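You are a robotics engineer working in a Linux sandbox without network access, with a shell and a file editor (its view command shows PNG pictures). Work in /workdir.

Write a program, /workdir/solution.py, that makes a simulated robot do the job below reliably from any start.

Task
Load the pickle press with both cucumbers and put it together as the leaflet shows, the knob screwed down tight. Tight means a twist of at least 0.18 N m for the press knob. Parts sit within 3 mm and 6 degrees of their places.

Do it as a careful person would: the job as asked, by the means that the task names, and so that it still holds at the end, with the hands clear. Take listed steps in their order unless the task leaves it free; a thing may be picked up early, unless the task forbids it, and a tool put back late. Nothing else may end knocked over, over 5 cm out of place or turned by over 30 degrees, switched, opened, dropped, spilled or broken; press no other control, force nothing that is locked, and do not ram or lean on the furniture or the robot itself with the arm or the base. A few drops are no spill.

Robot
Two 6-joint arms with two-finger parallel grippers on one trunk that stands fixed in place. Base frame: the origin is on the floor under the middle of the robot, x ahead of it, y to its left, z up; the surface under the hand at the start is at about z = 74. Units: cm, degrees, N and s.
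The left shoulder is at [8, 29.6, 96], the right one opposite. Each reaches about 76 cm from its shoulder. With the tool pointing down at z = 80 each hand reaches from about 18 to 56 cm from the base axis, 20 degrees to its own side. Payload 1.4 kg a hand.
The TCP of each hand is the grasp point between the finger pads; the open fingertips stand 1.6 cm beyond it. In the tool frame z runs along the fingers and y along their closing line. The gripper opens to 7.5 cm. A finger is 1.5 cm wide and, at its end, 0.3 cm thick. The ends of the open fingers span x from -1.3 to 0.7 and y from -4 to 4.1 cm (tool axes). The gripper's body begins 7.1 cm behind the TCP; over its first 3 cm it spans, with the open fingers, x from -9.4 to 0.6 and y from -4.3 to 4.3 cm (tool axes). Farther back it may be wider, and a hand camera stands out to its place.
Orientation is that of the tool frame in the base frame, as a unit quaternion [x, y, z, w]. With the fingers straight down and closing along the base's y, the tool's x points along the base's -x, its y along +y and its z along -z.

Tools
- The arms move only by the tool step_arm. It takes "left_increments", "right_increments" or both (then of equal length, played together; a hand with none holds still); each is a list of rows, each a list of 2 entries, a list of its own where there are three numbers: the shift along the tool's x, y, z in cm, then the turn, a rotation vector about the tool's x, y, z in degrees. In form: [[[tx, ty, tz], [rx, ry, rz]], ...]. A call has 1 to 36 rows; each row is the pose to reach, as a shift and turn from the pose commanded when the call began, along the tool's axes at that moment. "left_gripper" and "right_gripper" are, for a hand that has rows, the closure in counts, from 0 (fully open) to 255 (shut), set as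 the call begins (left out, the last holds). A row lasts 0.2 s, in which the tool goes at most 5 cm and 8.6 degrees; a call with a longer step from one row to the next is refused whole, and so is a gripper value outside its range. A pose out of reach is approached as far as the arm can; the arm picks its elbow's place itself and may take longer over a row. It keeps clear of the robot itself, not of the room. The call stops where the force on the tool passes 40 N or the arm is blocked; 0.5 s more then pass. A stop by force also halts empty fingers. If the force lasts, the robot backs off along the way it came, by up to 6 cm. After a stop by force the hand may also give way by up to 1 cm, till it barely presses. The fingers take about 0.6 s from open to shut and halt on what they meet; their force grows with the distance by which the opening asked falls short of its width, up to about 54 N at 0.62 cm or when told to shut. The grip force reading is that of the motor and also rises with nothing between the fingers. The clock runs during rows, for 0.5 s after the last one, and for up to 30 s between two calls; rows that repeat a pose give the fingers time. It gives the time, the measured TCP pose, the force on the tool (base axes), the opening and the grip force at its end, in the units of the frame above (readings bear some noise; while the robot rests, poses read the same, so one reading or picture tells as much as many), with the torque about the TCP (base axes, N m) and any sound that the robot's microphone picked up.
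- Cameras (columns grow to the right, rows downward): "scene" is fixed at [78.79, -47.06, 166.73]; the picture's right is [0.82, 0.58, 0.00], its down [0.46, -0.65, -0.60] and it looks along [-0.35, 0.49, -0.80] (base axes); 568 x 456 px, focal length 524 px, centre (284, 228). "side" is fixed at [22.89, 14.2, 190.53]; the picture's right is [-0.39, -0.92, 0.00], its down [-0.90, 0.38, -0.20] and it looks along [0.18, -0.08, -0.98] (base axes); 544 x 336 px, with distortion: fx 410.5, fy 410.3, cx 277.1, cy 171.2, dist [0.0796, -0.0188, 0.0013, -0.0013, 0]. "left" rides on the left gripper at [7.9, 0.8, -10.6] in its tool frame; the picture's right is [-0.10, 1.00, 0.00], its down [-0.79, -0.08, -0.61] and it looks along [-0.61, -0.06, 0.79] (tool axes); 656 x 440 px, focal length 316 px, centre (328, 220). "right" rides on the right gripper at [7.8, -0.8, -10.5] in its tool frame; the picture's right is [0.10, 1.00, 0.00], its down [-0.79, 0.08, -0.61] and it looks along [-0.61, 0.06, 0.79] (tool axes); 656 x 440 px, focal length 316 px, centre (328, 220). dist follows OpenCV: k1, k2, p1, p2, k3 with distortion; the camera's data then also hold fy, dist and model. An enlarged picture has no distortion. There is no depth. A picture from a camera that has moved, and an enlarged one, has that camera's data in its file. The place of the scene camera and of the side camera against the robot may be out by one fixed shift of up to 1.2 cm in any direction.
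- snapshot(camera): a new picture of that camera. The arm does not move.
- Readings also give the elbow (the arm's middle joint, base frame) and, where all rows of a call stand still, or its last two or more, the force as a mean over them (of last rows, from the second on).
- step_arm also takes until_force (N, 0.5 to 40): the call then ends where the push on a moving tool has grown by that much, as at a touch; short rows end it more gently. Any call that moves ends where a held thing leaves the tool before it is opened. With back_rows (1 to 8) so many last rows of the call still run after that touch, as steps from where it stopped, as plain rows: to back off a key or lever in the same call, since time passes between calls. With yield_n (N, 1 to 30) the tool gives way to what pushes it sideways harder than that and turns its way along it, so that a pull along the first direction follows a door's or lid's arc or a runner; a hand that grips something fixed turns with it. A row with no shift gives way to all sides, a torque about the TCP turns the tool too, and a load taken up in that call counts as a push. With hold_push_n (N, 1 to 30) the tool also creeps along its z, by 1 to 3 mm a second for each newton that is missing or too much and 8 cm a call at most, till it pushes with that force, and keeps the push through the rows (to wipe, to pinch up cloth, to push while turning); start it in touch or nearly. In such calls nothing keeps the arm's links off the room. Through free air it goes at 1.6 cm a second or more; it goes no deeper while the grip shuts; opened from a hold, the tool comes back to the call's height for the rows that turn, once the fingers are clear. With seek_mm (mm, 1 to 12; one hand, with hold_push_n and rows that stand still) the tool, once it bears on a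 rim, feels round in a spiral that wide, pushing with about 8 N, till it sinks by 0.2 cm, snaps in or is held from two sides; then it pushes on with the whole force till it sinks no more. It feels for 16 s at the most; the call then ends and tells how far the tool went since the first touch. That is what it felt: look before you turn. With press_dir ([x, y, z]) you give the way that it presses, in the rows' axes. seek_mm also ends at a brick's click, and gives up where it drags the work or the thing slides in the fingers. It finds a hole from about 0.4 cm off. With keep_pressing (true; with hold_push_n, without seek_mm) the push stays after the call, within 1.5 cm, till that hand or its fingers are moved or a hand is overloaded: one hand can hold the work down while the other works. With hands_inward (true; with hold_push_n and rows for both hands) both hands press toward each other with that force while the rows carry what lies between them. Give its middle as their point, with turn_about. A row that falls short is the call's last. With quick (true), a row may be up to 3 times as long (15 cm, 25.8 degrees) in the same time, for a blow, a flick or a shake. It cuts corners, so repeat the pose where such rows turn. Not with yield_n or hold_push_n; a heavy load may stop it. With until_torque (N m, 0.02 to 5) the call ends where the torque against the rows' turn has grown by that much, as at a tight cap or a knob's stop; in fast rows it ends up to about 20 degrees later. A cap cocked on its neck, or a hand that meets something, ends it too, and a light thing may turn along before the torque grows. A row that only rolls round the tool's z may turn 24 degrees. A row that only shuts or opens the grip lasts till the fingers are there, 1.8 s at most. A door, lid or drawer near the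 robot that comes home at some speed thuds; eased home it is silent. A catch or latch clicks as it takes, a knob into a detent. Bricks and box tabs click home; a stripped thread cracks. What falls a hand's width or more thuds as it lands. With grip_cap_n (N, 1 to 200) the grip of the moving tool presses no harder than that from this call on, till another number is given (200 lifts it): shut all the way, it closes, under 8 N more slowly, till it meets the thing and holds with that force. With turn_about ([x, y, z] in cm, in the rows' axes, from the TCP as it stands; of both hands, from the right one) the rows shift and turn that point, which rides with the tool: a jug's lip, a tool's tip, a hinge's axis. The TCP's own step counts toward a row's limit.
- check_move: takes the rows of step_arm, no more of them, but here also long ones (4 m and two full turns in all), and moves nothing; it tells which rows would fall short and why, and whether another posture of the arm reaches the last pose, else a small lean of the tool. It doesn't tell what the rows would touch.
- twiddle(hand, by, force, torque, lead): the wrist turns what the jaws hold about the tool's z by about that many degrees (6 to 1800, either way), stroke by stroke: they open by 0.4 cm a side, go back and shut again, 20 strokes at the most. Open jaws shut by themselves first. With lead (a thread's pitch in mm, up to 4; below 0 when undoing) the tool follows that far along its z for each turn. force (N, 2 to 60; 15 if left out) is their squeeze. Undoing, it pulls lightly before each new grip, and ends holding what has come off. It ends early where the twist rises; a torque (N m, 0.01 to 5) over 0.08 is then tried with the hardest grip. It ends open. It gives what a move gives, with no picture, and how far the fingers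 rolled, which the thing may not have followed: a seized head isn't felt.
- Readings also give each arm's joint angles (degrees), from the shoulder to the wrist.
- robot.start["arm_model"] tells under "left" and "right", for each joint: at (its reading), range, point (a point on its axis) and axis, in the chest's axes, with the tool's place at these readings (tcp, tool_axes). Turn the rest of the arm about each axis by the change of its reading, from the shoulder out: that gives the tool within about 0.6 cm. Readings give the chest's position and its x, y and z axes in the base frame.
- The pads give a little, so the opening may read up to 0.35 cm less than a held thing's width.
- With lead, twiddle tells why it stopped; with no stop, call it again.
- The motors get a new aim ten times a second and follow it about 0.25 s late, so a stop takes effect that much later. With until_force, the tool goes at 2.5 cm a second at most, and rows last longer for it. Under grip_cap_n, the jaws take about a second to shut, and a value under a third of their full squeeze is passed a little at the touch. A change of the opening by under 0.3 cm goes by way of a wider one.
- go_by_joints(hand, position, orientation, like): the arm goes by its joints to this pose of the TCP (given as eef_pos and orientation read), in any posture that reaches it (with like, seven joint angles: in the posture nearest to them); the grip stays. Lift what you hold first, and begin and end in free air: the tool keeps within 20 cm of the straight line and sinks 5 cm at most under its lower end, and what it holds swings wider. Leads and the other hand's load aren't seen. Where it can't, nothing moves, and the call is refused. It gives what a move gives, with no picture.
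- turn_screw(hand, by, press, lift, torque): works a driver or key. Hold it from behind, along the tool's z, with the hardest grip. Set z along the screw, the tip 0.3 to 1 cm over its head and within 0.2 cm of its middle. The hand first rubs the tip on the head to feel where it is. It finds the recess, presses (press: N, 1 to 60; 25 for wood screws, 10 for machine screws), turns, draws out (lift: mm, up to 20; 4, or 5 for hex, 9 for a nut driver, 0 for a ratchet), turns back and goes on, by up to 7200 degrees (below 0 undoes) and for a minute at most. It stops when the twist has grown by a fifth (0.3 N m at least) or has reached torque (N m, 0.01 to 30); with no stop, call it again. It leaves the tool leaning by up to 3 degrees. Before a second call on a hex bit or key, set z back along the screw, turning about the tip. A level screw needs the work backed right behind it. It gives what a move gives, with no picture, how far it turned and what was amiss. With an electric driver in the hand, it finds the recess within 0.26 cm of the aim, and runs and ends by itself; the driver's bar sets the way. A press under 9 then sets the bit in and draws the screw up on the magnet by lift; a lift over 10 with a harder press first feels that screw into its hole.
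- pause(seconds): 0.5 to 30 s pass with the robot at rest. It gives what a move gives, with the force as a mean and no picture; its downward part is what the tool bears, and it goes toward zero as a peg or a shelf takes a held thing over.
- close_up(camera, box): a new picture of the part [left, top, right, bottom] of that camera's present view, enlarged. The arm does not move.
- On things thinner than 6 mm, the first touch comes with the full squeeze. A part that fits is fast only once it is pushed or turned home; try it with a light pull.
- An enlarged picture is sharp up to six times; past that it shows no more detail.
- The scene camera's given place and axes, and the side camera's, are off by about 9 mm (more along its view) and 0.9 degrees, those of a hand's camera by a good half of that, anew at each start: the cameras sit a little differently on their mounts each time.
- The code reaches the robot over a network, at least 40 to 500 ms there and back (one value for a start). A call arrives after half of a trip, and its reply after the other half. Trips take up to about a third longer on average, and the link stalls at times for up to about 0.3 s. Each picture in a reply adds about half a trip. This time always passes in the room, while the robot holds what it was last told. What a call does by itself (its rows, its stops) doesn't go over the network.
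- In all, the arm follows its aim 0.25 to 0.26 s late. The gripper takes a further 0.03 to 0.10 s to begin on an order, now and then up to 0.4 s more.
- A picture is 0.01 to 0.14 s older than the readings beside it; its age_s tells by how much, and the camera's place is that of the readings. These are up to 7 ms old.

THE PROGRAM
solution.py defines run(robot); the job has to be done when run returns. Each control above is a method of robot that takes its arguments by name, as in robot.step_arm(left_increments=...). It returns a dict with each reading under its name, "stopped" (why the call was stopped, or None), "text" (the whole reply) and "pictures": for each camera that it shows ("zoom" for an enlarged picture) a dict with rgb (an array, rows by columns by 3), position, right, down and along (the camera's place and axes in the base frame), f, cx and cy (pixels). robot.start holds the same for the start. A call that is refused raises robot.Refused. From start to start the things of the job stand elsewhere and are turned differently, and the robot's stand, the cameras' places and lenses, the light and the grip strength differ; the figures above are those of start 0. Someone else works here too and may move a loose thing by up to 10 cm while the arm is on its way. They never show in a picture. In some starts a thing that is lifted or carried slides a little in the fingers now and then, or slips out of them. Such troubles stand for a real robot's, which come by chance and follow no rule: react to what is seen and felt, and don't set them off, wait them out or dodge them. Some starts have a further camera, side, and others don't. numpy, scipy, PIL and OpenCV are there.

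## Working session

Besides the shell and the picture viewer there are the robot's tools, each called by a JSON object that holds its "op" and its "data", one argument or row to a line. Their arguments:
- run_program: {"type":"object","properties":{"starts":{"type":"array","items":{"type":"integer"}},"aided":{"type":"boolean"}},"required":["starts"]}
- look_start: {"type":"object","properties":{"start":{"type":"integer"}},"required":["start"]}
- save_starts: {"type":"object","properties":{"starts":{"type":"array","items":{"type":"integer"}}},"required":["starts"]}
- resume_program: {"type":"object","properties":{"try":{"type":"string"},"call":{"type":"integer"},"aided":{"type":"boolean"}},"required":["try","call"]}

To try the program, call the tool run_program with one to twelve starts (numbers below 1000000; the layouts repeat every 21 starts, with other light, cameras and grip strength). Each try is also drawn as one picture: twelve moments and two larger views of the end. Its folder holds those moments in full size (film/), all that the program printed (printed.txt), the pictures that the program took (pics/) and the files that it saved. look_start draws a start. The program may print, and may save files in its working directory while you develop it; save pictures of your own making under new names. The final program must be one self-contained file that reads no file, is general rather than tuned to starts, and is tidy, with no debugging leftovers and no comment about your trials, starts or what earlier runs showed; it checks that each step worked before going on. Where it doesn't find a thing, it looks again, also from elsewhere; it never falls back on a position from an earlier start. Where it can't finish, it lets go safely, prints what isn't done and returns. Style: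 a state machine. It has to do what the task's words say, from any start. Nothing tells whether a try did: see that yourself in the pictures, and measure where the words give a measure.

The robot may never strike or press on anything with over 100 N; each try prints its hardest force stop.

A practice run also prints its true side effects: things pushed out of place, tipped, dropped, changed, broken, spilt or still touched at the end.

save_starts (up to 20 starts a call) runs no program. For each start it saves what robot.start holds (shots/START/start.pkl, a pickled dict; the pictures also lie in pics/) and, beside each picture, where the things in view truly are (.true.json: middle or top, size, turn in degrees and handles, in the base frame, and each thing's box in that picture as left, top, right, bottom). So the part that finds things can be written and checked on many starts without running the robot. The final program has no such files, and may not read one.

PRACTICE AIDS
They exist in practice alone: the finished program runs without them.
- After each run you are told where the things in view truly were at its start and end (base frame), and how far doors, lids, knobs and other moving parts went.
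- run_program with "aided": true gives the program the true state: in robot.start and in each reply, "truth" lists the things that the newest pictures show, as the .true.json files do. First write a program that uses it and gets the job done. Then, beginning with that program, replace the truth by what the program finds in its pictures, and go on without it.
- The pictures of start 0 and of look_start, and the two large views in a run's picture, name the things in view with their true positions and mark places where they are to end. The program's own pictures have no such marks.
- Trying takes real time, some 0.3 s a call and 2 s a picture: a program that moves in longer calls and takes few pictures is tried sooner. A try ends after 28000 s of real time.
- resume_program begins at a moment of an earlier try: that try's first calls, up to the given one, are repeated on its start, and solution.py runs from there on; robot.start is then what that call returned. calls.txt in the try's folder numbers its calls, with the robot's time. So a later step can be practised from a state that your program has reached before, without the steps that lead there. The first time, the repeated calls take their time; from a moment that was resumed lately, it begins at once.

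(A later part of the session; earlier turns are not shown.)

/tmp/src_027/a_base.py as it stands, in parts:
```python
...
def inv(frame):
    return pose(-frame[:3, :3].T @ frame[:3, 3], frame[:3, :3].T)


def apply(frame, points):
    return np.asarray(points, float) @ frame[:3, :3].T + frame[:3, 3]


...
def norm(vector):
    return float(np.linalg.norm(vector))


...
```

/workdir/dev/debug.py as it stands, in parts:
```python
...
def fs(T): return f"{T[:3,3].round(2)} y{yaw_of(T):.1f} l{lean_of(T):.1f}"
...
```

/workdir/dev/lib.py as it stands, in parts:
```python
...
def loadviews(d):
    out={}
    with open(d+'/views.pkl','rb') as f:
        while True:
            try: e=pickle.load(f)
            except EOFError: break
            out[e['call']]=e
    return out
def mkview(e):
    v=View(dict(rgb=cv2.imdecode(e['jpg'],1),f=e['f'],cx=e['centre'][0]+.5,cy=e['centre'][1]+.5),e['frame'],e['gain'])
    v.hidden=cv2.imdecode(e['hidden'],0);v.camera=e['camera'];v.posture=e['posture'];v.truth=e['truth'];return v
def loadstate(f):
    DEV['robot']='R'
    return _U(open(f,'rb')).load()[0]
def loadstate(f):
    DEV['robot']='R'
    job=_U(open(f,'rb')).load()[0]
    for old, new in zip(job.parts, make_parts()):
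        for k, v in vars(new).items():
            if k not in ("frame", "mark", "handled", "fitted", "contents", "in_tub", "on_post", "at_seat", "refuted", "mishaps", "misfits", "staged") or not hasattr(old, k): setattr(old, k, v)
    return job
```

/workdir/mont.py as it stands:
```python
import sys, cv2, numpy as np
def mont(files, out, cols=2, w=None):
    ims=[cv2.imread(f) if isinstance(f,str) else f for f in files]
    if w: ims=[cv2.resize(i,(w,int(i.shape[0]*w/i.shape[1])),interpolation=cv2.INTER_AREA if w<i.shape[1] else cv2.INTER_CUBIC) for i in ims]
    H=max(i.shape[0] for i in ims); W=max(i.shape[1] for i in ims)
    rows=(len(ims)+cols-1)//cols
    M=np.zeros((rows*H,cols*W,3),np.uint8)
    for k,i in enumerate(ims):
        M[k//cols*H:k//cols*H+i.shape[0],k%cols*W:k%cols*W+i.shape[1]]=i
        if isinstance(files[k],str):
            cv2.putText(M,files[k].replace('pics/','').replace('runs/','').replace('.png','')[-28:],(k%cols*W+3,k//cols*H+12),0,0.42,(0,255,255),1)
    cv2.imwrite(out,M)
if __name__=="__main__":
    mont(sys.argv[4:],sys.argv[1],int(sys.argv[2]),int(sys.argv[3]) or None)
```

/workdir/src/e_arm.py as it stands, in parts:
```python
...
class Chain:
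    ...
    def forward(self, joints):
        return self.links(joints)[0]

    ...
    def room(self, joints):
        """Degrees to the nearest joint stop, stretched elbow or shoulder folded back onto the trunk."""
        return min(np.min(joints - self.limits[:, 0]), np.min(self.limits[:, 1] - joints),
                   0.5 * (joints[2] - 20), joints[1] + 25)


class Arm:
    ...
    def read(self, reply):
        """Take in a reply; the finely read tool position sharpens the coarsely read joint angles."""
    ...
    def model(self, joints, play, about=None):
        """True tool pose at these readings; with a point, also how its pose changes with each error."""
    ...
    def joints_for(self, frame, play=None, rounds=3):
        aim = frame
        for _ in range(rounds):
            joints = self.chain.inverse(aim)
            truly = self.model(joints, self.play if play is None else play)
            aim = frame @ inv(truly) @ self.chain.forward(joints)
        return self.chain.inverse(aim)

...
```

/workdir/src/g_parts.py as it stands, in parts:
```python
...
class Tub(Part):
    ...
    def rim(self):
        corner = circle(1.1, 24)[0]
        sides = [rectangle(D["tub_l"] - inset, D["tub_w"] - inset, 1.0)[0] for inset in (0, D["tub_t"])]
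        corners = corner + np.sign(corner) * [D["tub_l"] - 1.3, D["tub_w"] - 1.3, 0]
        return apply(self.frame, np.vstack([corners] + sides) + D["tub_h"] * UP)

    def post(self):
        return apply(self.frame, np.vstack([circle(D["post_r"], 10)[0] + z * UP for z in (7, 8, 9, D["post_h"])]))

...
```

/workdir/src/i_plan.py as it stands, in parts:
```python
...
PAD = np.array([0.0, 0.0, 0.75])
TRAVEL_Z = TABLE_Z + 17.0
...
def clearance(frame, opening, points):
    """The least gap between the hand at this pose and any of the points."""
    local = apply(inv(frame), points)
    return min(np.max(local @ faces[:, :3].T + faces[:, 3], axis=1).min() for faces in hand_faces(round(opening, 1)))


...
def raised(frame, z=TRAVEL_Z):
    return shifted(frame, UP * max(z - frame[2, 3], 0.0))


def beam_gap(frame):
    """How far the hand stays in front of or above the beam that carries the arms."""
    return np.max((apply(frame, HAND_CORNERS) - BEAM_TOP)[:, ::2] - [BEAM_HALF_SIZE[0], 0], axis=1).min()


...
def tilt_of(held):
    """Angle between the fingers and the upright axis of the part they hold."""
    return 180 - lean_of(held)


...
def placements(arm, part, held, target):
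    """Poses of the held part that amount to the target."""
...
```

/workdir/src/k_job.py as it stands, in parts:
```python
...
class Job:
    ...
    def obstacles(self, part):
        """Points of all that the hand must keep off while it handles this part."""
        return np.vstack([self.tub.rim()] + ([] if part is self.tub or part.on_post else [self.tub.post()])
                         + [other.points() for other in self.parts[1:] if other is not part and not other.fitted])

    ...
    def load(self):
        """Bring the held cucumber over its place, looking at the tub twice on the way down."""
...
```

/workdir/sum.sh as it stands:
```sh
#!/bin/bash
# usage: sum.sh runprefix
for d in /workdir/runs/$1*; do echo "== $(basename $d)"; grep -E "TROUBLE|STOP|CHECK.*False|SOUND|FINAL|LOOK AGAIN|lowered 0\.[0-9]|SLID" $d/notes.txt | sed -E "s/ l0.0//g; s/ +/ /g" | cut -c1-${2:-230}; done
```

```bash
cd /workdir && for s in 14 18 24; do echo == $s; grep -E "held knob|TROUBLE|plan .*|STATE (lift|grasp) knob" runs/030_start$s/notes.txt | awk '/knob/{f=1} f' | head -30 | sed -E "s/ +/ /g" | cut -c1-150; done
```

```text
== 14
299 599s STATE grasp knob right
303 606s STATE lift knob right
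306 611s fit held knob [ 74.2 -37.36 86.35] y-4.8 l1.8 m0.47 v0.79 [0.06 0.04 0.01 0.34 0.23 2.7 ]
306 611s TROUBLE the knob is not in the fingers as it should be
308 613s fit held knob [ 74.11 -37.36 86.41] y-4.7 l1.5 m0.48 v0.79 [0.06 0.04 0.01 0.34 0.22 2.7 ]
308 613s TROUBLE the knob is not in the fingers as it should be
310 615s fit held knob [ 73.68 -37.34 85.56] y-4.0 l0.6 m0.45 v0.79 [0.06 0.04 0.01 0.34 0.22 2.69]
310 615s TROUBLE the knob is not in the fingers as it should be
323 637s plan right tilt 55 [1.9 0. 2.1] [28.4 20.8 74. ] y-11.0 l0.0
328 644s STATE grasp knob right
332 652s STATE lift knob right
335 657s fit held knob [ 74.29 -37.62 87.44] y-11.2 l2.6 m0.56 v0.81 [0.06 0.03 0.01 0.33 0.21 2.66]
338 669s fit held knob [28.27 20.62 75.59] y65.3 l0.9 m0.70 v0.81 [0.03 0.05 0.01 0.21 0.27 2.63]
344 680s plan left tilt 0 [0. 0. 3.] False
350 695s STATE grasp knob left
354 704s STATE lift knob left
357 708s fit held knob [28.57 20.98 88.13] y66.9 l0.3 m1.00 v0.69 [0.05 0.02 0.04 0.57 0.71 0.56]
359 712s fit held knob [32.37 0.68 88.47] y102.4 l0.5 m1.00 v0.69 [0.04 0.04 0.04 0.64 0.64 0.56]
363 716s fit held knob [32.31 0.29 85.08] y102.5 l1.6 m0.94 v0.69 [0.04 0.04 0.04 0.64 0.68 0.63]
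366 720s fit held knob [32.18 0.55 83.99] y102.8 l0.3 m1.00 v0.69 [0.04 0.04 0.04 0.65 0.64 0.56]
== 18
338 683s STATE grasp knob right
342 691s STATE lift knob right
345 696s fit held knob [ 67.81 -30.67 87.43] y-23.8 l1.8 m0.48 v0.79 [0.11 0.05 0.06 0.36 0.42 1.37]
345 696s TROUBLE the knob is not in the fingers as it should be
347 698s fit held knob [ 67.72 -30.66 87.6 ] y-23.4 l1.8 m0.47 v0.79 [0.11 0.05 0.06 0.37 0.44 1.38]
347 698s TROUBLE the knob is not in the fingers as it should be
349 701s fit held knob [ 67.76 -30.69 87.58] y-23.8 l1.9 m0.48 v0.79 [0.1 0.05 0.06 0.37 0.4 1.38]
349 701s TROUBLE the knob is not in the fingers as it should be
360 720s plan right tilt 40 [1.5 0. 2.5] [25.6 18. 74. ] y-21.7 l0.0
365 728s STATE grasp knob right
369 736s STATE lift knob right
372 741s fit held knob [ 67.78 -30.5 87.35] y-23.1 l1.4 m0.48 v0.78 [0.1 0.05 0.06 0.38 0.42 1.4 ]
372 741s TROUBLE the knob is not in the fingers as it should be
374 743s fit held knob [ 67.81 -30.51 87.68] y-23.7 l1.7 m0.44 v0.78 [0.1 0.05 0.06 0.38 0.41 1.4 ]
374 743s TROUBLE the knob is not in the fingers as it should be
376 746s fit held knob [ 67.81 -30.51 87.69] y-23.6 l1.7 m0.44 v0.78 [0.11 0.05 0.06 0.38 0.42 1.4 ]
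376 746s TROUBLE the knob is not in the fingers as it should be
387 766s plan right tilt 40 [1.5 0. 2.5] [25.6 18. 74. ] y-21.8 l0.0
392 773s STATE grasp knob right
396 782s STATE lift knob right
399 787s fit held knob [ 67.9 -30.44 88.33] y-23.5 l2.0 m0.44 v0.80 [0.07 0.03 0.04 0.38 0.35 1.39]
399 787s TROUBLE the knob is not in the fingers as it should be
== 24
277 598s STATE grasp knob left
281 607s STATE lift knob left
284 611s fit held knob [37.85 -3.31 87.37] y1.7 l11.2 m0.36 v0.83 [0.06 0.07 0.09 0.92 0.96 1.04]
284 611s TROUBLE the knob is not in the fingers as it should be
286 614s fit held knob [38.03 -2.85 87.94] y2.5 l16.1 m0.42 v0.75 [0.05 0.05 0.07 0.69 0.8 1.22]
286 614s TROUBLE the knob is not in the fingers as it should be
288 616s fit held knob [37.99 -3.13 87.9 ] y-1.7 l0.7 m0.24 v0.67 [0.06 0.07 0.07 1.34 1.12 1.41]
288 616s TROUBLE the knob is not in the fingers as it should be
299 637s plan left tilt 0 [0. 0. 3.] False
304 646s STATE grasp knob left
308 655s STATE lift knob left
311 660s fit held knob [37.55 -3.16 88.26] y-1.9 l1.5 m0.98 v0.67 [0.06 0.02 0.05 0.62 0.8 0.56]
313 665s fit held knob [30.6 13.39 87.88] y55.7 l0.5 m0.93 v0.67 [0.04 0.05 0.05 0.82 0.65 0.57]
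317 670s fit held knob [31.06 13.16 84.89] y56.1 l1.8 m0.94 v0.67 [0.04 0.05 0.05 0.81 0.7 0.65]
322 679s fit held knob [30.69 13.26 83.99] y56.3 l0.2 m1.00 v0.67 [0.04 0.05 0.05 0.8 0.65 0.56]
```

```bash
cd /workdir && ./py mont.py tmp/m.png 3 520 runs/030_start14/v0306* runs/030_start18/v0345* runs/030_start24/v0284* runs/030_start24/v0288* runs/030_start24/v0311* runs/030_start24/v0277*; sed -n '/^27[3-9] /,/^284 /p' runs/030_start24/notes.txt | sed -E "s/ +/ /g" | cut -c1-170
```

```text
275 595s fit knob [37.96 -3.31 74.19] y-1.8 l0.0 m0.96 v1.00 [0.02 0.02 0.05 0.46 0.44 0.39]
275 595s sight knob [37.96 -3.31 74.19] y-1.8 l0.0 truth [([38.2, -4.0, 75.6], -122.0, 0, 74.0)]
277 598s fit knob [37.97 -3.25 74.07] y-1.7 l0.0 m0.87 v1.00 [0.02 0.02 0.04 0.44 0.42 0.42]
277 598s sight knob [37.97 -3.25 74.07] y-1.7 l0.0 truth [([38.2, -4.0, 75.6], -122.0, 0, 74.0)]
277 598s STATE grasp knob left
280 604s grasp miss [ 0. 0.09 -0.06]
281 607s gripped 4.88 34.5
281 607s STATE lift knob left
284 611s fit held knob [37.85 -3.31 87.37] y1.7 l11.2 m0.36 v0.83 [0.06 0.07 0.09 0.92 0.96 1.04]
```

View /workdir/tmp/m.png

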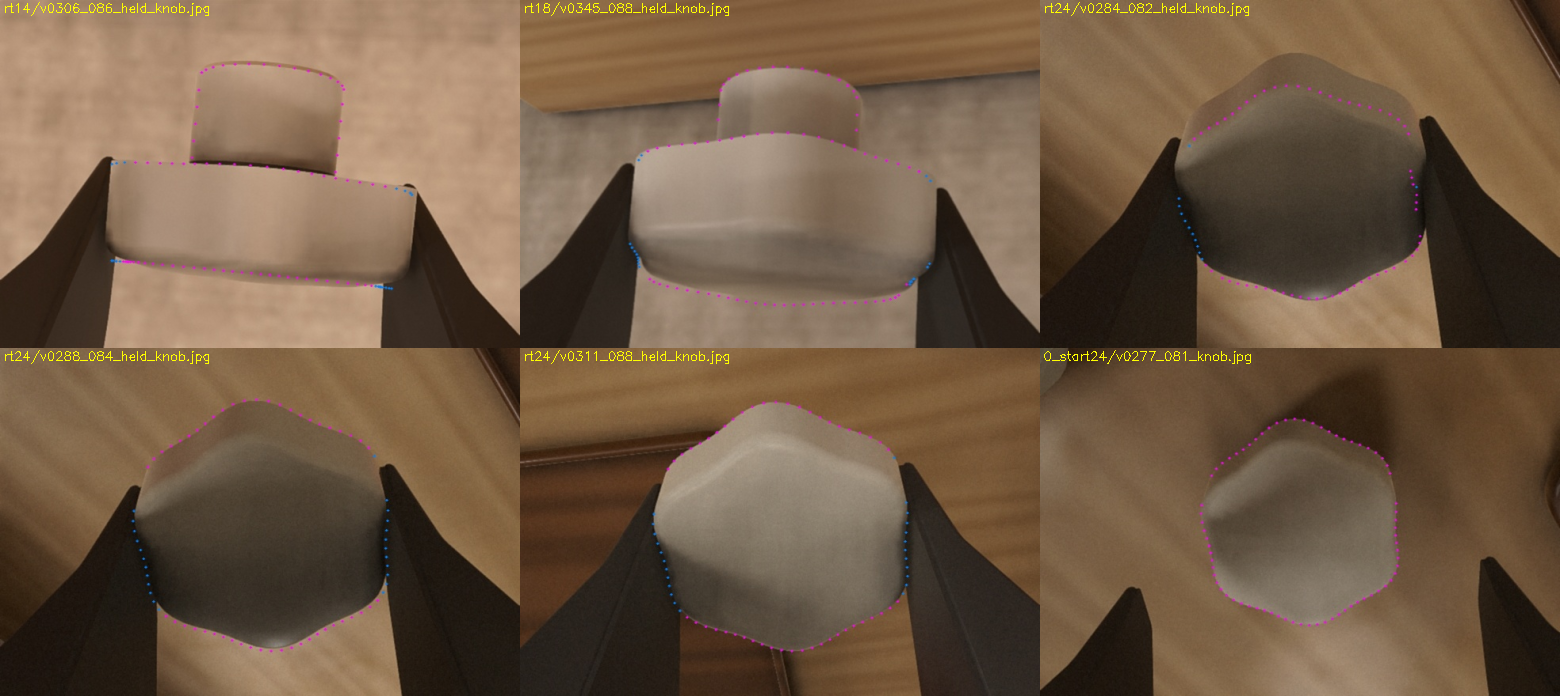

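```bash
cd /workdir && ls runs/030_start13 | grep -v -E "^(v0|s0)"; sed -n 128,140p runs/030_start13/calls.txt | cut -c1-200; for x in "13 12[89]|13[0-8]" "16 15[1-9]|16[0-2]" "15 25[4-9]|26[0-5]"; do set -- $x; echo == $1; grep -E "^($2) " runs/030_start$1/notes.txt | grep -E "trim|down|before rel|opened" | sed -E "s/ +/ /g; s/ l0.0//g" | cut -c1-220;  grep -E "^($2) " runs/030_start$1/moves.txt | sed -E "s/ +/ /g; s/at \[[^]]*\]//"; done
```

```text
calls.txt
film
film.png
moves.pkl
moves.txt
notes.txt
pics
printed.txt
solution.py
views.pkl
128 275.1 s close_up
129 277.6 s step_arm
130 279.8 s step_arm
131 281.9 s step_arm
132 283.9 s step_arm
133 286.2 s step_arm
134 287.1 s step_arm
135 289.2 s step_arm
136 290.8 s step_arm
137 292.9 s step_arm
138 295.6 s step_arm
139 296.9 s step_arm
140 297.4 s check_move
== 13
129 278s trim [-0.07 0.46 -0.2 0.86] [0.4 1.7 0.54]
130 280s trim [ 0.05 0.11 -0.07 -0.28] [-0.09 0.25 -0.34]
131 282s trim [ 0.04 0.11 -0.07 -0.27] [-0.07 0.24 -0.32]
132 284s trim [ 0.03 0.07 -0.07 -0.29] [-0.09 0.1 -0.32]
133 286s down [-0.07 -3.31 1.68] y0.2 l1.4 ['[-0.04 -3.34 1.7 ] y1.0 t13', '[-0.05 3.22 1.7 ] y-0.0 t6'] [([44.0, 17.9, 79.0], -8.0, 0, 74.0)]
133 286s before release [41.64 14.14 75.69] y-8.0 l1.4 [([43.5, 14.6, 75.7], -7.0, 13, 74.1), ([44.4, 21.1, 75.7], -8.0, 6, 74.3)] tub [([44.0, 17.9, 79.0], -8.0, 0, 74.0)]
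136 291s opened ['[-0.07 -3.85 1.7 ] y-0.0 t29', '[-0.05 3.22 1.7 ] y-0.0 t7'] tub [([44.0, 17.9, 79.0], -8.0, 0, 74.0)]
129 left 6 0  step [ 0. -0.98 0. 0. 0. 0. ] lead [ 0.43 -1.55 0.65 -0.74 -0.61 0.65] off [ 0.2 0.37 0.24 -0.49 0.04 0.04]
130 left 6 1  step [0. 0. 0. 0.4 1.7 0.54] lead [ 0.19 -0.28 -0.12 0.58 0.59 0.65] off [-0.02 0.1 0.06 0.06 -0.19 0.45]
131 left 6 1  step [0. 0. 0. 0. 0.25 0. ] lead [ 0.19 -0.28 -0.12 -0.09 0.67 -0.04] off [ 0.03 -0. -0.01 -0.01 -0.16 0. ]
132 left 6 1  step [0. 0. 0. 0. 0.24 0. ] lead [ 0.19 -0.28 -0.12 -0.09 0.75 -0.04] off [-0.01 -0.03 0.03 -0.01 -0.13 -0. ]
133 left 6 0  step [0. 0.59 0. 0. 0. 0. ] lead [ 0.19 0.99 -0.12 -0.09 0.11 -0.04] off [ 0.05 -0.41 0.02 -0.06 -0.12 0.01]
134 left 1 0  step [0. 0. 0. 0. 0. 0.] lead [ 0.19 -0.28 -0.12 -0.09 0.11 -0.04] off [-0.04 -0.12 -0.06 0.04 -0.09 -0.01]
137 left 5 0  step [-0.59 -3.39 -1.4 4.85 -0.06 -0.59] lead [-0.06 -1.55 -0.9 0.56 0.11 -0.54] off [ 0.34 -0.25 0.78 -0.65 0.08 0.09]
138 left 8 1  step [ -0.59 -7.25 -15.49 22.87 -0.07 -0.15] lead [-0.06 -1.55 -0.9 0.56 0.11 -0.54] off [ 0.22 0.07 -0.43 0.1 0.06 -0.14]
== 16
152 330s trim [-0.25 0.4 -0.15 -0.24] [ 0.83 -0.01 -0.25]
153 332s trim [-0.12 0.18 -0.1 -0.19] [ 0.36 -0.06 -0.19]
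154 334s trim [ 0.02 -0.04 -0.16 -0.22] [-0.23 -0.13 -0.21]
155 336s trim [-0.15 0.21 -0.08 -0.2 ] [ 0.46 -0.1 -0.19]
156 338s down [ 0.18 -3.1 1.71] y0.2 l0.4 ['[ 0.23 -3.13 1.7 ] y1.0 t11', '[0.09 3.3 1.7 ] y-0.0 t11'] [([32.8, 0.0, 79.0], -85.0, 0, 74.0)]
156 338s before release [29.07 -0.26 75.7 ] y-84.8 l0.4 [([29.7, -0.5, 75.7], -84.0, 11, 74.1), ([36.1, 0.2, 75.7], -85.0, 11, 74.1)] tub [([32.8, 0.0, 79.0], -85.0, 0, 74.0)]
159 343s opened ['[ 0.21 -3.33 1.7 ] y-1.0 t11', '[0.09 3.3 1.7 ] y-0.0 t11'] tub [([32.8, 0.0, 79.0], -85.0, 0, 74.0)]
152 left 6 0  step [ 0. -1. 0. 0. 0. 0.] lead [ 0.24 -1.29 0.15 -0.21 -0.5 0.53] off [-0.05 0.66 0.05 0.01 0.03 0. ]
153 left 6 1  step [0. 0. 0. 0.83 0. 0. ] lead [-0. -0.01 -0.39 0.52 0.05 0.03] off [-0.04 0.1 0.07 -0.36 -0.02 -0.1 ]
154 left 6 1  step [0. 0. 0. 0.36 0. 0. ] lead [-0. -0.01 -0.39 0.68 0.05 0.03] off [-0.03 -0.01 0. 0.25 0.01 -0. ]
155 left 6 1  step [ 0. 0. 0. -0.23 0. 0. ] lead [-0. -0.01 -0.39 -0.2 0.05 0.03] off [ 0.01 0.02 0.01 -0.57 -0.01 0. ]
156 left 6 0  step [0. 0.62 0. 0. 0. 0. ] lead [-0. 1.27 -0.39 0.33 0.05 0.03] off [-0.02 -0.49 0.02 0. -0.09 -0. ]
157 left 1 0  step [0. 0. 0. 0. 0. 0.] lead [-0. -0.01 -0.39 0.33 0.05 0.03] off [-0.04 -0.11 -0.01 -0. 0.07 0.01]
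160 left 5 0  step [-0.63 -2.48 -2.91 5.54 -0.03 -0.65] lead [-0.24 -1.29 -0.92 0.6 0.05 -0.46] off [ 0.07 0.31 -0.12 0.27 -0.05 0.15]
161 left 7 1  step [ -0.5 -6.9 -15.04 21.54 0.04 -0.42] lead [-0.24 -1.29 -0.92 0.6 0.05 -0.46] off [ 0.1 0.09 -0.17 0.16 -0.04 0.02]
== 15
255 540s trim [-0.96 0.38 -0.31 0.23] [ 1.87 -1.48 0.61]
256 542s trim [-0.01 0.15 -0.08 0.17] [0.09 0.33 0.1 ]
257 544s trim [ 0.02 0.21 -0.07 0.26] [0.1 0.53 0.15]
258 546s trim [-0.01 0.19 -0.08 0.2 ] [0.13 0.41 0.11]
259 549s down [-0.13 -3.18 1.61] y-0.3 l2.1 ['[-0.04 3.06 1.7 ] y1.0 t9', '[ 0.12 -3.45 1.7 ] y-3.0 t11'] [([30.3, 6.4, 79.0], -102.0, 0, 74.0)]
259 549s before release [33.32 6.19 75.66] y78.4 l2.1 [([33.3, 5.8, 75.7], -101.0, 9, 74.2), ([26.9, 7.0, 75.7], -105.0, 11, 74.1)] tub [([30.3, 6.4, 79.0], -102.0, 0, 74.0)]
262 554s opened ['[-0.08 3.76 1.7 ] y1.0 t34', '[ 0.12 -3.45 1.7 ] y-3.0 t11'] tub [([30.3, 6.4, 79.0], -102.0, 0, 74.0)]
255 left 6 0  step [ 0. -1.11 0. 0. 0. 0. ] lead [-0.29 -1.09 0.12 -0.72 0.58 -0.42] off [-0.03 0.76 -0.36 0.18 -0.02 0.02]
256 left 6 1  step [ 0. 0. 0. 1.87 -1.48 0.61] lead [ 0. 0.03 -0.46 0.73 -0.78 0.57] off [ 0.17 0.08 0.05 -0.2 -0.11 -0.01]
257 left 6 1  step [0. 0. 0. 0. 0.33 0. ] lead [ 0. 0.03 -0.46 0.06 0.59 0.08] off [ 0.1 0.04 -0.05 0.02 -0.13 0. ]
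258 left 6 1  step [0. 0. 0. 0. 0.53 0. ] lead [ 0. 0.03 -0.46 0.06 0.65 0.08] off [-0.07 -0.01 -0. 0. -0.55 0. ]
259 left 6 0  step [0. 0.69 0. 0. 0. 0. ] lead [ 0. 1.14 -0.46 0.06 0.1 0.08] off [-0.01 -0.42 0.04 -0.09 -0.1 -0.1 ]
260 left 1 0  step [0. 0. 0. 0. 0. 0.] lead [ 0. 0.03 -0.46 0.06 0.1 0.08] off [ 0.06 -0.05 -0.06 0.08 0.02 0.09]
263 left 5 0  step [ 0.43 -4.65 -0.68 5.32 0.08 0.42] lead [ 0.3 -1.09 -1.05 0.82 0.1 0.58] off [-0. 0.55 -0.32 0.08 0.11 0.08]
264 left 7 1  step [ 0.12 -10.78 -12.9 23.39 -0.07 -0.17] lead [-0.29 -1.09 -1.05 0.82 0.1 -0.42] off [-0.39 0.01 -0.49 0.6 -0. -0.23]
```

```bash
cd /workdir && cat > dev/rel.py <<'EOF'
exec(open('/workdir/dev/lib.py').read())
import re,pickle
def cs(line):
    return [(np.array(m[1].split(),float),int(m[3])) for m in re.finditer(r"'\[(.*?)\] y(\S+) l\S+ t(\d+)'",line)]
for d in sys.argv[1:]:
    lines=open(d+'/notes.txt').read().split('\n'); mv=[]
    f=open(d+'/moves.pkl','rb')
    while True:
        try: mv.append(pickle.load(f))
        except EOFError: break
    beds=sorted(glob.glob(d+'/s*_bed.pkl'))
    for i,l in enumerate(lines):
        if '  down' in l:
            c=int(l.split()[0]); op=[x for x in lines[i:] if 'opened' in x][0]
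            job=loadstate([b for b in beds if int(b.split('/s')[-1][:4])<c][-1]); arm=job.arm; tub=job.tub
            k=[j for j,m in enumerate(mv) if m['call']==c][0]
            j0,j1,j2=mv[k]['end'],mv[k+1]['end'],mv[k+2]['was']
            T=[arm.model(j,arm.play) for j in (j0,j1,j2)]
            sg=np.sign(job.part.seat[1,3])
            p=[apply(inv(tub.frame)@t,PAD)*[1,sg,1] for t in T]
            a,b=cs(l),cs(op); n=int(np.argmax([norm(x[0]-y[0])+0.01*abs(x[1]-y[1]) if abs(x[0][1])<6 else -1 for x,y in zip(a,b)]))
            print(d[-2:],c,arm.side[0],'R' if job.part.at_seat else ' ','pad',p[0].round(2),'relax',(p[1]-p[0]).round(2),'open',(p[2]-p[1]).round(2),'cuk y %.2f dy %.2f'%(abs(a[n][0][1]),abs(b[n][0][1])-abs(a[n][0][1])),a[n][1],b[n][1],'post %.2f rim %.2f'%(clearance(T[1],3.4,tub.post()),clearance(T[1],3.4,tub.rim())),'lean %.0f'%(sg*np.degrees(np.arcsin((inv(tub.frame)@T[0])[1,2]))))
EOF
./py dev/rel.py runs/030* | sed -E "s/ +/ /g"
```

```text
13 74 l pad [2.47 3.15 1.92] relax [0.02 0.02 0.09] open [ 0.01 -0.01 0. ] cuk y 3.13 dy -0.02 11 11 post 0.62 rim 0.40 lean 7
13 106 l pad [3.25 2.89 1.84] relax [ 0.04 -0.05 0.09] open [0.02 0.23 0.11] cuk y 3.25 dy 0.20 5 11 post 0.54 rim 0.65 lean 7
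13 133 l R pad [2.31 3.27 1.67] relax [0.07 0.01 0.11] open [0.04 0.21 0.07] cuk y 3.34 dy 0.51 13 29 post 0.46 rim 0.38 lean 8
13 159 l R pad [2.39 3.21 1.66] relax [0.01 0.05 0.12] open [0.06 0.12 0.06] cuk y 3.44 dy 0.11 32 34 post 0.51 rim 0.35 lean 8
13 185 l R pad [2.38 3.15 1.62] relax [ 0.07 -0.04 0.08] open [0.05 0.24 0.08] cuk y 3.32 dy 0.31 36 34 post 0.50 rim 0.29 lean 9
14 96 l pad [-4.72 2.89 2.14] relax [-0.01 0.05 0.05] open [0.08 0.33 0.14] cuk y 2.93 dy 0.20 18 14 post 0.45 rim 1.05 lean 15
14 127 l pad [5.15 2.78 2.51] relax [0.04 0. 0.04] open [0.06 0.01 0. ] cuk y 3.01 dy 0.09 4 7 post 0.65 rim 0.77 lean 9
14 155 r R pad [-3.07 3.09 2.16] relax [-0.02 -0.02 0.04] open [-0. -0.01 0.01] cuk y 3.34 dy 0.00 12 11 post 0.61 rim 0.55 lean 7
15 123 l pad [-5.91 3.19 1.93] relax [-0.01 -0.05 0.08] open [-0.03 0.15 0.21] cuk y 3.31 dy 0.10 12 11 post 0.70 rim 0.23 lean 6
15 150 r R pad [3.9 3.17 2.05] relax [ 0.02 -0.01 0.04] open [0.07 0.18 0.08] cuk y 3.43 dy 0.10 10 11 post 1.01 rim 0.25 lean 11
15 177 l R pad [-3.03 3.28 1.91] relax [-0. -0.06 0.04] open [-0.01 0.25 0.05] cuk y 3.35 dy 0.10 12 11 post 0.44 rim 0.50 lean 9
15 201 l R pad [-3.18 3.14 1.85] relax [-0.03 -0.03 0.06] open [0.01 0.17 0.06] cuk y 3.23 dy 0.22 13 11 post 0.58 rim 0.52 lean 9
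15 232 l pad [5.06 2.92 2.01] relax [-0.02 0.05 0.06] open [-0.08 0.67 0.29] cuk y 2.98 dy 0.73 18 11 post 0.52 rim 0.78 lean 15
15 259 l R pad [-2.85 3.09 1.93] relax [-0.04 -0.01 0.05] open [-0.13 0.26 0.12] cuk y 3.06 dy 0.70 9 34 post 0.90 rim 0.29 lean 8
15 287 r R pad [2.51 3.24 1.89] relax [0.03 0.02 0.04] open [0.07 0.05 0.04] cuk y 3.57 dy 0.00 34 34 post 0.62 rim 0.36 lean 9
15 314 r R pad [3.54 3.13 2.03] relax [-0.02 0.06 0.04] open [ 0.06 -0.02 0. ] cuk y 3.35 dy 0.00 35 34 post 0.79 rim 0.49 lean 9
16 98 l pad [2.66 3.11 1.95] relax [-0.02 0.08 0.06] open [0.09 0.1 0.04] cuk y 3.30 dy 0.00 12 11 post 0.70 rim 0.42 lean 7
16 129 l pad [3.3 3.01 2.03] relax [ 0.03 -0.04 0.1 ] open [-0.06 0.03 -0. ] cuk y 2.94 dy 0.20 4 11 post 0.66 rim 0.60 lean 7
16 156 l R pad [3.42 2.98 2.04] relax [ 0.01 -0.06 0.08] open [0.04 0.28 0.1 ] cuk y 3.13 dy 0.20 11 11 post 0.76 rim 0.55 lean 10
16 181 l R pad [3.1 3.06 1.88] relax [ 0.04 -0.01 0.08] open [0.08 0.18 0.08] cuk y 3.22 dy 0.20 13 11 post 0.53 rim 0.60 lean 8
16 209 r R pad [-2.23 3.26 1.84] relax [-0.03 0.03 0.04] open [-0.03 0. 0.05] cuk y 3.43 dy 0.00 11 11 post 0.33 rim 0.29 lean 7
17 99 l pad [5.85 3.24 2.06] relax [0.04 0.04 0.03] open [0.04 0.16 0.11] cuk y 3.11 dy 0.10 11 11 post 0.63 rim 0.16 lean 6
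17 130 l pad [5.89 3.14 2.02] relax [0.01 0.02 0.05] open [0.06 0.14 0.06] cuk y 3.21 dy 0.00 11 11 post 0.69 rim 0.23 lean 7
18 120 l pad [3.82 3.13 1.78] relax [ 0.02 -0. 0.03] open [0.05 0.33 0.09] cuk y 3.25 dy 0.10 11 11 post 0.34 rim 0.58 lean 10
18 155 r R pad [4.06 3.16 1.99] relax [ 0.03 -0. 0.03] open [0.04 0.05 0. ] cuk y 3.31 dy 0.00 12 11 post 1.23 rim 0.19 lean 9
18 187 l pad [6.07 2.97 2.21] relax [0.03 0. 0.04] open [-0. 0.01 0.01] cuk y 3.31 dy -0.09 12 11 post 0.92 rim 0.19 lean 6
19 94 l pad [3.7 3.21 2.42] relax [ 0.04 -0. 0.05] open [-0.01 0.03 0. ] cuk y 3.20 dy 0.09 18 11 post 0.92 rim 0.62 lean 10
19 120 l R pad [3.44 3.13 2.16] relax [0. 0.06 0.05] open [-0.01 -0.01 -0. ] cuk y 3.10 dy -0.10 9 11 post 0.74 rim 0.58 lean 9
19 154 l pad [-4.62 3.02 2.1 ] relax [ 0.02 -0.03 0.04] open [0.16 0.19 0.15] cuk y 3.20 dy 0.21 7 11 post 0.32 rim 0.94 lean 14
24 94 l pad [-5.65 3.11 2.11] relax [-0.01 -0.04 0.03] open [-0.08 0.12 0.13] cuk y 3.22 dy -0.10 12 11 post 0.50 rim 0.35 lean 6
24 125 l pad [5.07 3.01 2.01] relax [-0.06 -0.01 0.02] open [-0. 0.65 0.28] cuk y 3.04 dy 0.41 15 11 post 0.51 rim 0.84 lean 16
24 152 l R pad [-2.64 3.19 2.05] relax [-0.03 0.03 0.04] open [-0.09 0.2 0.08] cuk y 3.32 dy 0.00 12 11 post 0.72 rim 0.36 lean 11
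25 103 l pad [3.35 3.23 2.05] relax [-0.01 0.02 0.03] open [0.1 0.09 0.08] cuk y 3.09 dy 0.00 11 11 post 0.66 rim 0.36 lean 7
25 128 l R pad [3.2 3.25 2.02] relax [0.01 0.01 0.04] open [-0.01 0. 0.01] cuk y 3.12 dy 0.00 11 11 post 0.63 rim 0.36 lean 7
25 160 l pad [5.61 3.02 2.22] relax [0.03 0. 0.04] open [ 0.05 -0.01 0.02] cuk y 3.34 dy 0.10 9 11 post 0.40 rim 0.52 lean 8
```

```bash
cd /workdir && ls runs/030_start13/ | grep -E "^v00[2-5].*tub" | tr '\n' ' '; ls runs/030_start13/pics | wc -l; ls runs/030_start13/pics | sed -n '1,6p;200,206p'; cat dev/lib.py
```

```text
v0025_014_tub.jpg v0031_016_tub.jpg v0034_017_tub.jpg v0037_018_tub.jpg v0040_019_tub.jpg v0044_020_tub.jpg v0047_021_tub.jpg v0050_022_tub.jpg v0053_023_tub.jpg 282
000_left.json
000_left.png
000_right.json
000_right.png
000_scene.json
000_scene.png
347_zoom.png
349_zoom.json
349_zoom.png
351_zoom.json
351_zoom.png
361_zoom.json
361_zoom.png
import glob as _g
for _f in sorted(_g.glob('/workdir/src/[a-y]_*.py')): exec(compile(open(_f).read(),_f,'exec'))
import pickle,glob,json,time,sys
from mont import mont
np.set_printoptions(suppress=True,linewidth=200)
from an0 import loadrun,img,camT,rpose,rq,Kin
def draw(view,outline,frame,im=None,col=(255,0,255)):
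    if im is None: im=view.rgb[:,:,::-1].copy()
    pts,ch,px,n=projected_outline(view,outline,frame)
    for u,s in zip(px,view.shows(px)):
        if np.abs(u).max()<5000: cv2.circle(im,tuple((u*8).round().astype(int)),8,col if s else (128,128,128),-1,cv2.LINE_AA,3)
    return im
def tpose(t):
    n=t['name'].split()[-1]
    return pose(t['centre'] if n=='cucumber' else t['centre'][:2]+[t['foot_top_z'][0]],rot_z(t['yaw']))
exec(open('/workdir/dev/debug.py').read())
def note(*a): print(*a)
def note_fit(*a): pass
def note_view(*a): pass
def loadviews(d):
    out={}
    with open(d+'/views.pkl','rb') as f:
        while True:
            try: e=pickle.load(f)
            except EOFError: break
            out[e['call']]=e
    return out
def mkview(e):
    v=View(dict(rgb=cv2.imdecode(e['jpg'],1),f=e['f'],cx=e['centre'][0]+.5,cy=e['centre'][1]+.5),e['frame'],e['gain'])
    v.hidden=cv2.imdecode(e['hidden'],0);v.camera=e['camera'];v.posture=e['posture'];v.truth=e['truth'];return v
def loadstate(f):
    DEV['robot']='R'
    return _U(open(f,'rb')).load()[0]
def loadstate(f):
    DEV['robot']='R'
    job=_U(open(f,'rb')).load()[0]
    for old, new in zip(job.parts, make_parts()):
        for k, v in vars(new).items():
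            if k not in ("frame", "mark", "handled", "fitted", "contents", "in_tub", "on_post", "at_seat", "refuted", "mishaps", "misfits", "staged") or not hasattr(old, k): setattr(old, k, v)
    return job
```

```bash
cd /workdir && ls runs/030_start13/ | grep -E "^v0(0[6-9]|1[0-4])" | tr '\n' ' '; cat > tmp/a.py <<'EOF'
exec(open('/workdir/dev/lib.py').read())
V=loadviews('runs/030_start13')
cs=[c for c in V if 66<=c<=143]
print(cs)
for c in cs: cv2.imwrite(f'tmp/w{c}.png',np.clip(mkview(V[c]).rgb[:,:,::-1]*1.5,0,255))
EOF
./py tmp/a.py
```

```text
v0065_026_held_first_cucumber.jpg v0067_027_tub.jpg v0068_028_held_first_cucumber.jpg v0070_029_held_first_cucumber.jpg v0071_030_tub.jpg v0083_031_tub.jpg v0084_032_first_cucumber.jpg v0087_033_second_cucumber.jpg v0089_034_second_cucumber.jpg v0096_035_held_second_cucumber.jpg v0098_036_tub.jpg v0099_037_held_second_cucumber.jpg v0101_038_held_second_cucumber.jpg v0102_039_tub.jpg v0115_040_tub.jpg v0116_041_first_cucumber.jpg v0117_042_second_cucumber.jpg v0120_043_second_cucumber.jpg v0123_044_second_cucumber.jpg v0128_045_held_second_cucumber.jpg v0142_046_tub.jpg v0143_047_first_cucumber.jpg v0144_048_second_cucumber.jpg v0147_049_second_cucumber.jpg [67, 68, 70, 71, 83, 84, 87, 89, 96, 98, 99, 101, 102, 115, 116, 117, 120, 123, 128, 142, 143][ WARN:0@0.369] global loadsave.cpp:1063 imwrite_ Unsupported depth image for selected encoder is fallbacked to CV_8U.
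```

```bash
cd /workdir && ./py mont.py tmp/m.png 2 760 tmp/w71.png tmp/w83.png tmp/w123.png tmp/w128.png
```

```text
(no output)
```

View /workdir/tmp/m.png

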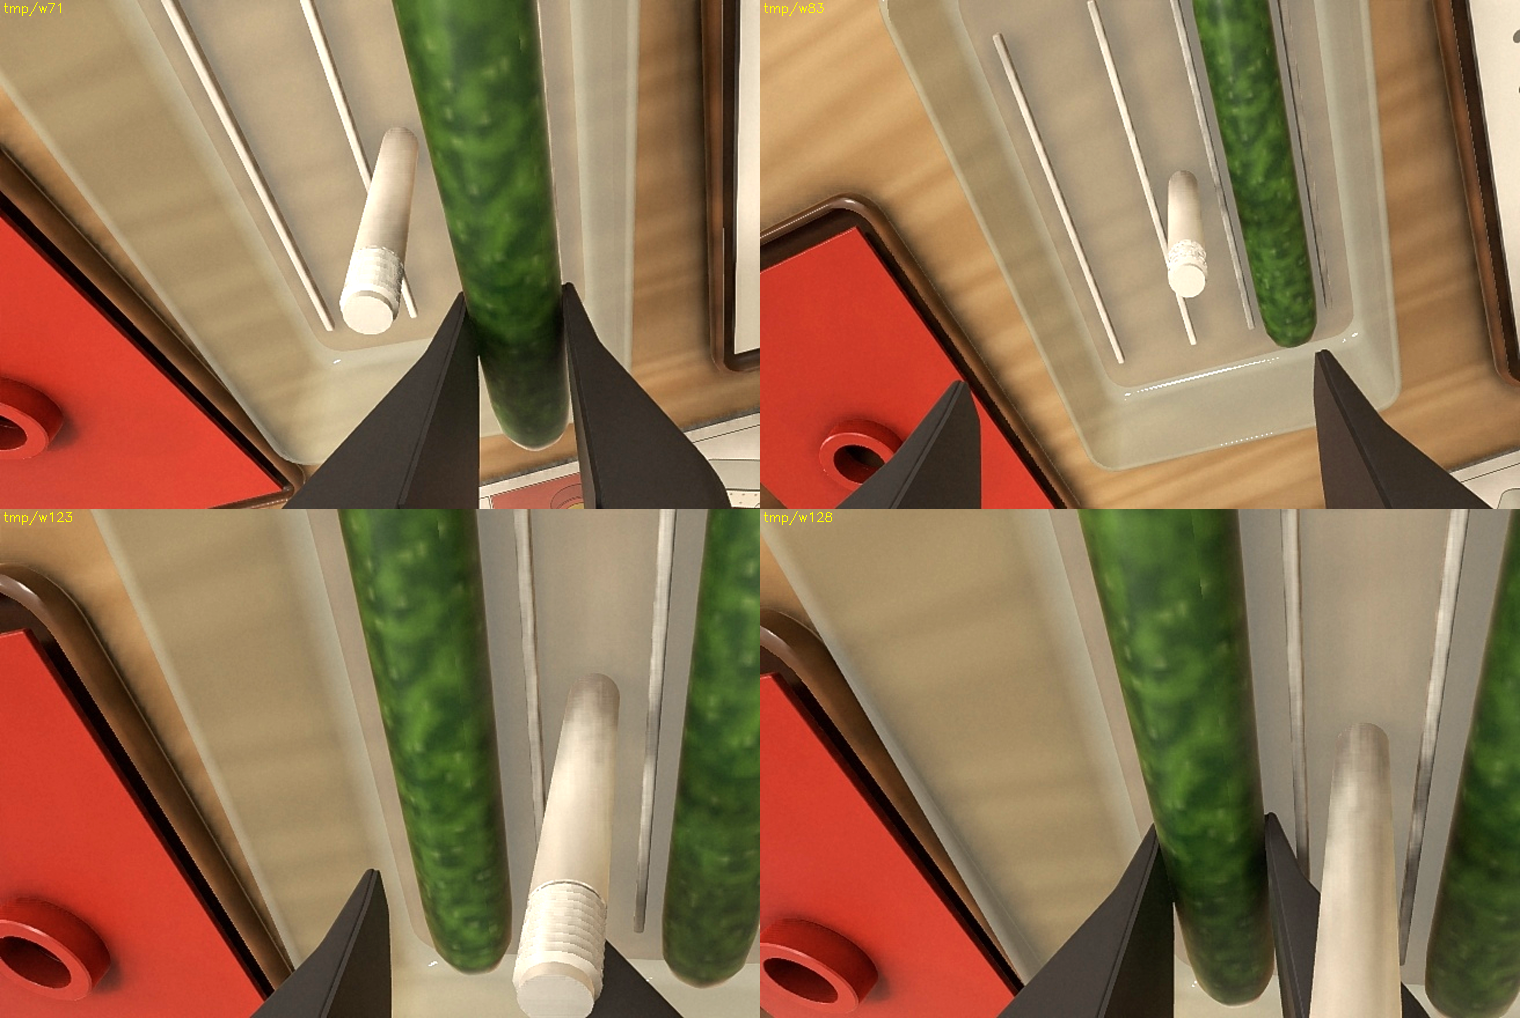

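```bash
cd /workdir && cat > tmp/a.py <<'EOF'
exec(open('/workdir/dev/lib.py').read())
for s in (15,17):
  for f in sorted(glob.glob(f'runs/030_start{s}/s00*_set_down.pkl'))+sorted(glob.glob(f'runs/030_start{s}/s00*_grasp.pkl'))[:1]:
    job=loadstate(f);arm,part=job.arm,job.part
    for fr in placements(arm,part,job.held,job.spot)[:1]:
        tool=fr@inv(job.held); j=arm.joints_for(tool)
        print(f[-22:],arm.side,fs(job.spot),round(tilt_of(job.held)),j.round(0),round(arm.chain.room(j),1),round(arm.chain.room(arm.joints_for(raised(tool,TRAVEL_Z-2))),1),round(beam_gap(arm.chain.forward(j)),2),clearance(tool,part.width+.7,job.obstacles(part)).round(2))
EOF
./py tmp/a.py; ./sum.sh 030 200 | grep -v -E "CHECK|knob is not in"
```

```text
t15/s0039_set_down.pkl left [30.4  5.6 74. ] y81.4 l0.0 25 [ 48.  14. 128.  12.  98.  23.] 39.0 31.1 0.96 12.6
t15/s0041_set_down.pkl left [30.4  5.6 74. ] y81.4 l0.0 25 [ 48.  14. 128.  12.  98.  23.] 38.9 31.0 0.98 12.6
t15/s0045_set_down.pkl left [30.4  5.6 74. ] y81.4 l0.0 25 [ 48.  14. 128.  12.  98.  23.] 39.0 31.1 0.94 12.6
t15/s0068_set_down.pkl left [30.4  6.  74. ] y79.7 l0.0 25 [ 47.  13. 129.  12.  98.  22.] 38.3 30.5 1.05 12.95
tart15/s0032_grasp.pkl left [30.4  5.6 74. ] y81.4 l0.0 25 [ 48.  14. 128.  13.  98.  23.] 38.8 31.0 1.09 12.63
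t17/s0041_set_down.pkl right [32.4 -0.  74. ] y1.8 l0.0 33 [ 52.  20. 122.   7. 101.  23.] 44.5 37.1 0.76 8.95
t17/s0043_set_down.pkl right [32.4 -0.  74. ] y1.8 l0.0 33 [ 52.  20. 122.   7. 101.  23.] 44.5 37.1 0.78 8.95
t17/s0045_set_down.pkl right [32.4 -0.  74. ] y1.8 l0.0 32 [ 52.  20. 121.   8. 100.  23.] 44.9 37.8 1.11 9.01
tart17/s0034_grasp.pkl right [32.4 -0.  74. ] y1.8 l0.0 30 [ 52.  21. 120.  10. 100.  23.] 45.6 38.3 1.25 9.02
== 030_start13
523 1083s FINAL ['[0. 0. 8.5] y64.0 t0'] ['[0.1 0.02 5.4 ] y0.0 t0'] ['[0. 0. 5.7] y156.0 t0'] ['[0. 0. 2.9] y0.0 t0'] ['[ 0.08 -3.73 1.7 ] y0.0 t34', '[0.01 3.14 1.7 ] y-1.0 t11']
== 030_start14
121 272s SLID [-0.28 0.05 0.64 0.32 -2.52 0.92]
185 397s SLID [ 0.11 -0.04 0.1 2.87 1.26 5.6 ]
249 514s STOP stopped in row 7 (right hand): the held thing left the tool; the commanded pose is now the measured one []
251 516s TROUBLE it slipped out of the right hand
256 525s LOOK AGAIN lid [([56.0, -19.6, 75.5], 86.0, 0, 74.4)]
320 634s LOOK AGAIN knob [([74.6, -37.5, 75.6], -11.0, 0, 74.0)]
531 1078s FINAL ['[0. 0. 8.5] y67.0 t0'] ['[0. 0. 5.4] y-180.0 t0'] ['[ 0.02 -0.1 5.7 ] y-128.0 t0'] ['[ 0.02 -0.1 2.9 ] y-0.0 t0'] ['[-0.04 -3.4 1.7 ] y-0.0 t11', '[0.01 3.08 1.7 ] y-0.0 t11']
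== 030_start15
39 116s TROUBLE the tub cannot be set down as it is held
41 117s TROUBLE the tub cannot be set down as it is held
45 122s TROUBLE the tub cannot be set down as it is held
53 136s LOOK AGAIN tub [([55.4, 5.5, 79.0], -101.0, 0, 74.0)]
114 250s SLID [ 0.06 -0.12 -0.13 -0.78 0.13 -1.6 ]
338 706s SLID [-0.02 0. 0.08 0.94 0.03 1.65]
640 1336s FINAL ['[0. 0. 8.5] y-108.0 t0'] ['[-0.1 -0.02 5.4 ] y-180.0 t0'] ['[-0.1 -0.02 5.7 ] y-144.0 t0'] ['[-0.1 -0.02 2.9 ] y-0.0 t0'] ['[-0.22 3.35 1.7 ] y-0.0 t34', '[ 0.14 -3.47 1.7 ] y-3.0 t1
== 030_start16
318 651s lowered 0.2 [-0.09 0.15 6.6 ] y-179.7 l0.2 ['[ 0.18 -0.22 6.5 ] y-179.0 t0'] [([32.9, 0.0, 79.0], -85.0, 0, 74.0)]
522 1090s FINAL ['[0. 0. 8.5] y-71.0 t0'] ['[ 0.01 -0.1 5.4 ] y-180.0 t0'] ['[0.1 0.01 5.7 ] y93.0 t0'] ['[ 0.01 -0.1 2.9 ] y0.0 t0'] ['[ 0.17 -3.5 1.7 ] y0.0 t11', '[0.06 3.22 1.7 ] y0.0 t11']
== 030_start17
41 105s SLID [ 0.04 -0.02 -0.11 0.14 1.57 -0.34]
41 105s TROUBLE the tub cannot be set down as it is held
43 106s TROUBLE the tub cannot be set down as it is held
47 115s SLID [ 0.13 0.03 0.48 0.85 -1.64 2.09]
237 445s SLID [ 0. 0. 0.12 0.73 -0.1 3.99]
251 474s lowered 0.2 [-0.01 0.09 6.54] y0.2 l0.2 ['[ 0.2 -0.01 6.4 ] y-180.0 t0'] [([32.4, 0.4, 79.0], -177.0, 0, 74.0)]
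455 880s FINAL ['[0. 0. 8.5] y5.0 t0'] ['[0. 0. 5.4] y180.0 t0'] ['[0. 0. 5.7] y-107.0 t0'] ['[0. 0. 2.9] y179.0 t0'] ['[-0.07 3.3 1.7 ] y180.0 t11', '[-0.03 -3.21 1.7 ] y180.0 t11']
== 030_start18
89 212s STOP stopped in row 10 (left hand): the held thing left the tool; the commanded pose is now the measured one []
91 214s TROUBLE it slipped out of the left hand
94 219s LOOK AGAIN first cucumber [([51.6, 45.0, 75.7], 0.0, 11, 74.1), ([53.1, 39.4, 75.9], -4.0, 11, 74.1)]
285 591s STOP stopped in row 4 (right hand): the held thing left the tool; the commanded pose is now the measured one []
287 593s TROUBLE it slipped out of the right hand
292 602s LOOK AGAIN lid [([54.0, -10.1, 75.5], -3.0, 0, 74.4)]
357 717s LOOK AGAIN knob [([67.3, -30.7, 75.6], -22.0, 0, 74.0)]
384 762s LOOK AGAIN knob [([67.3, -30.7, 75.6], -22.0, 0, 74.0)]
== 030_start19
462 1076s FINAL ['[0. 0. 8.5] y153.0 t0'] ['[-0.01 0.1 5.4 ] y180.0 t0'] ['[0. 0. 5.7] y74.0 t0'] ['[-0.09 -0.11 2.9 ] y0.0 t0'] ['[-0.02 -3.44 1.7 ] y3.0 t11', '[-0.02 3.03 1.7 ] y1.0 t11']
== 030_start24
296 632s LOOK AGAIN knob [([38.2, -4.1, 75.6], -122.0, 0, 74.0)]
482 1051s FINAL ['[0. 0. 8.5] y-94.0 t0'] ['[-0.08 -0.11 5.4 ] y180.0 t0'] ['[-0.1 -0.02 5.7 ] y47.0 t0'] ['[ 0.02 -0.1 2.9 ] y-0.0 t0'] ['[-0.11 3.22 1.7 ] y-1.0 t11', '[ 0.11 -3.22 1.7 ] y-0.0 t11']
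== 030_start25
486 968s FINAL ['[0. 0. 8.5] y178.0 t0'] ['[ 0.1 -0.01 5.4 ] y-180.0 t0'] ['[ 0.1 -0.01 5.7 ] y134.0 t0'] ['[-0.01 -0.1 2.9 ] y-0.0 t0'] ['[-0.07 -3.51 1.7 ] y-0.0 t11', '[0.11 3. 1.7 ] y-0.0 t11']
```

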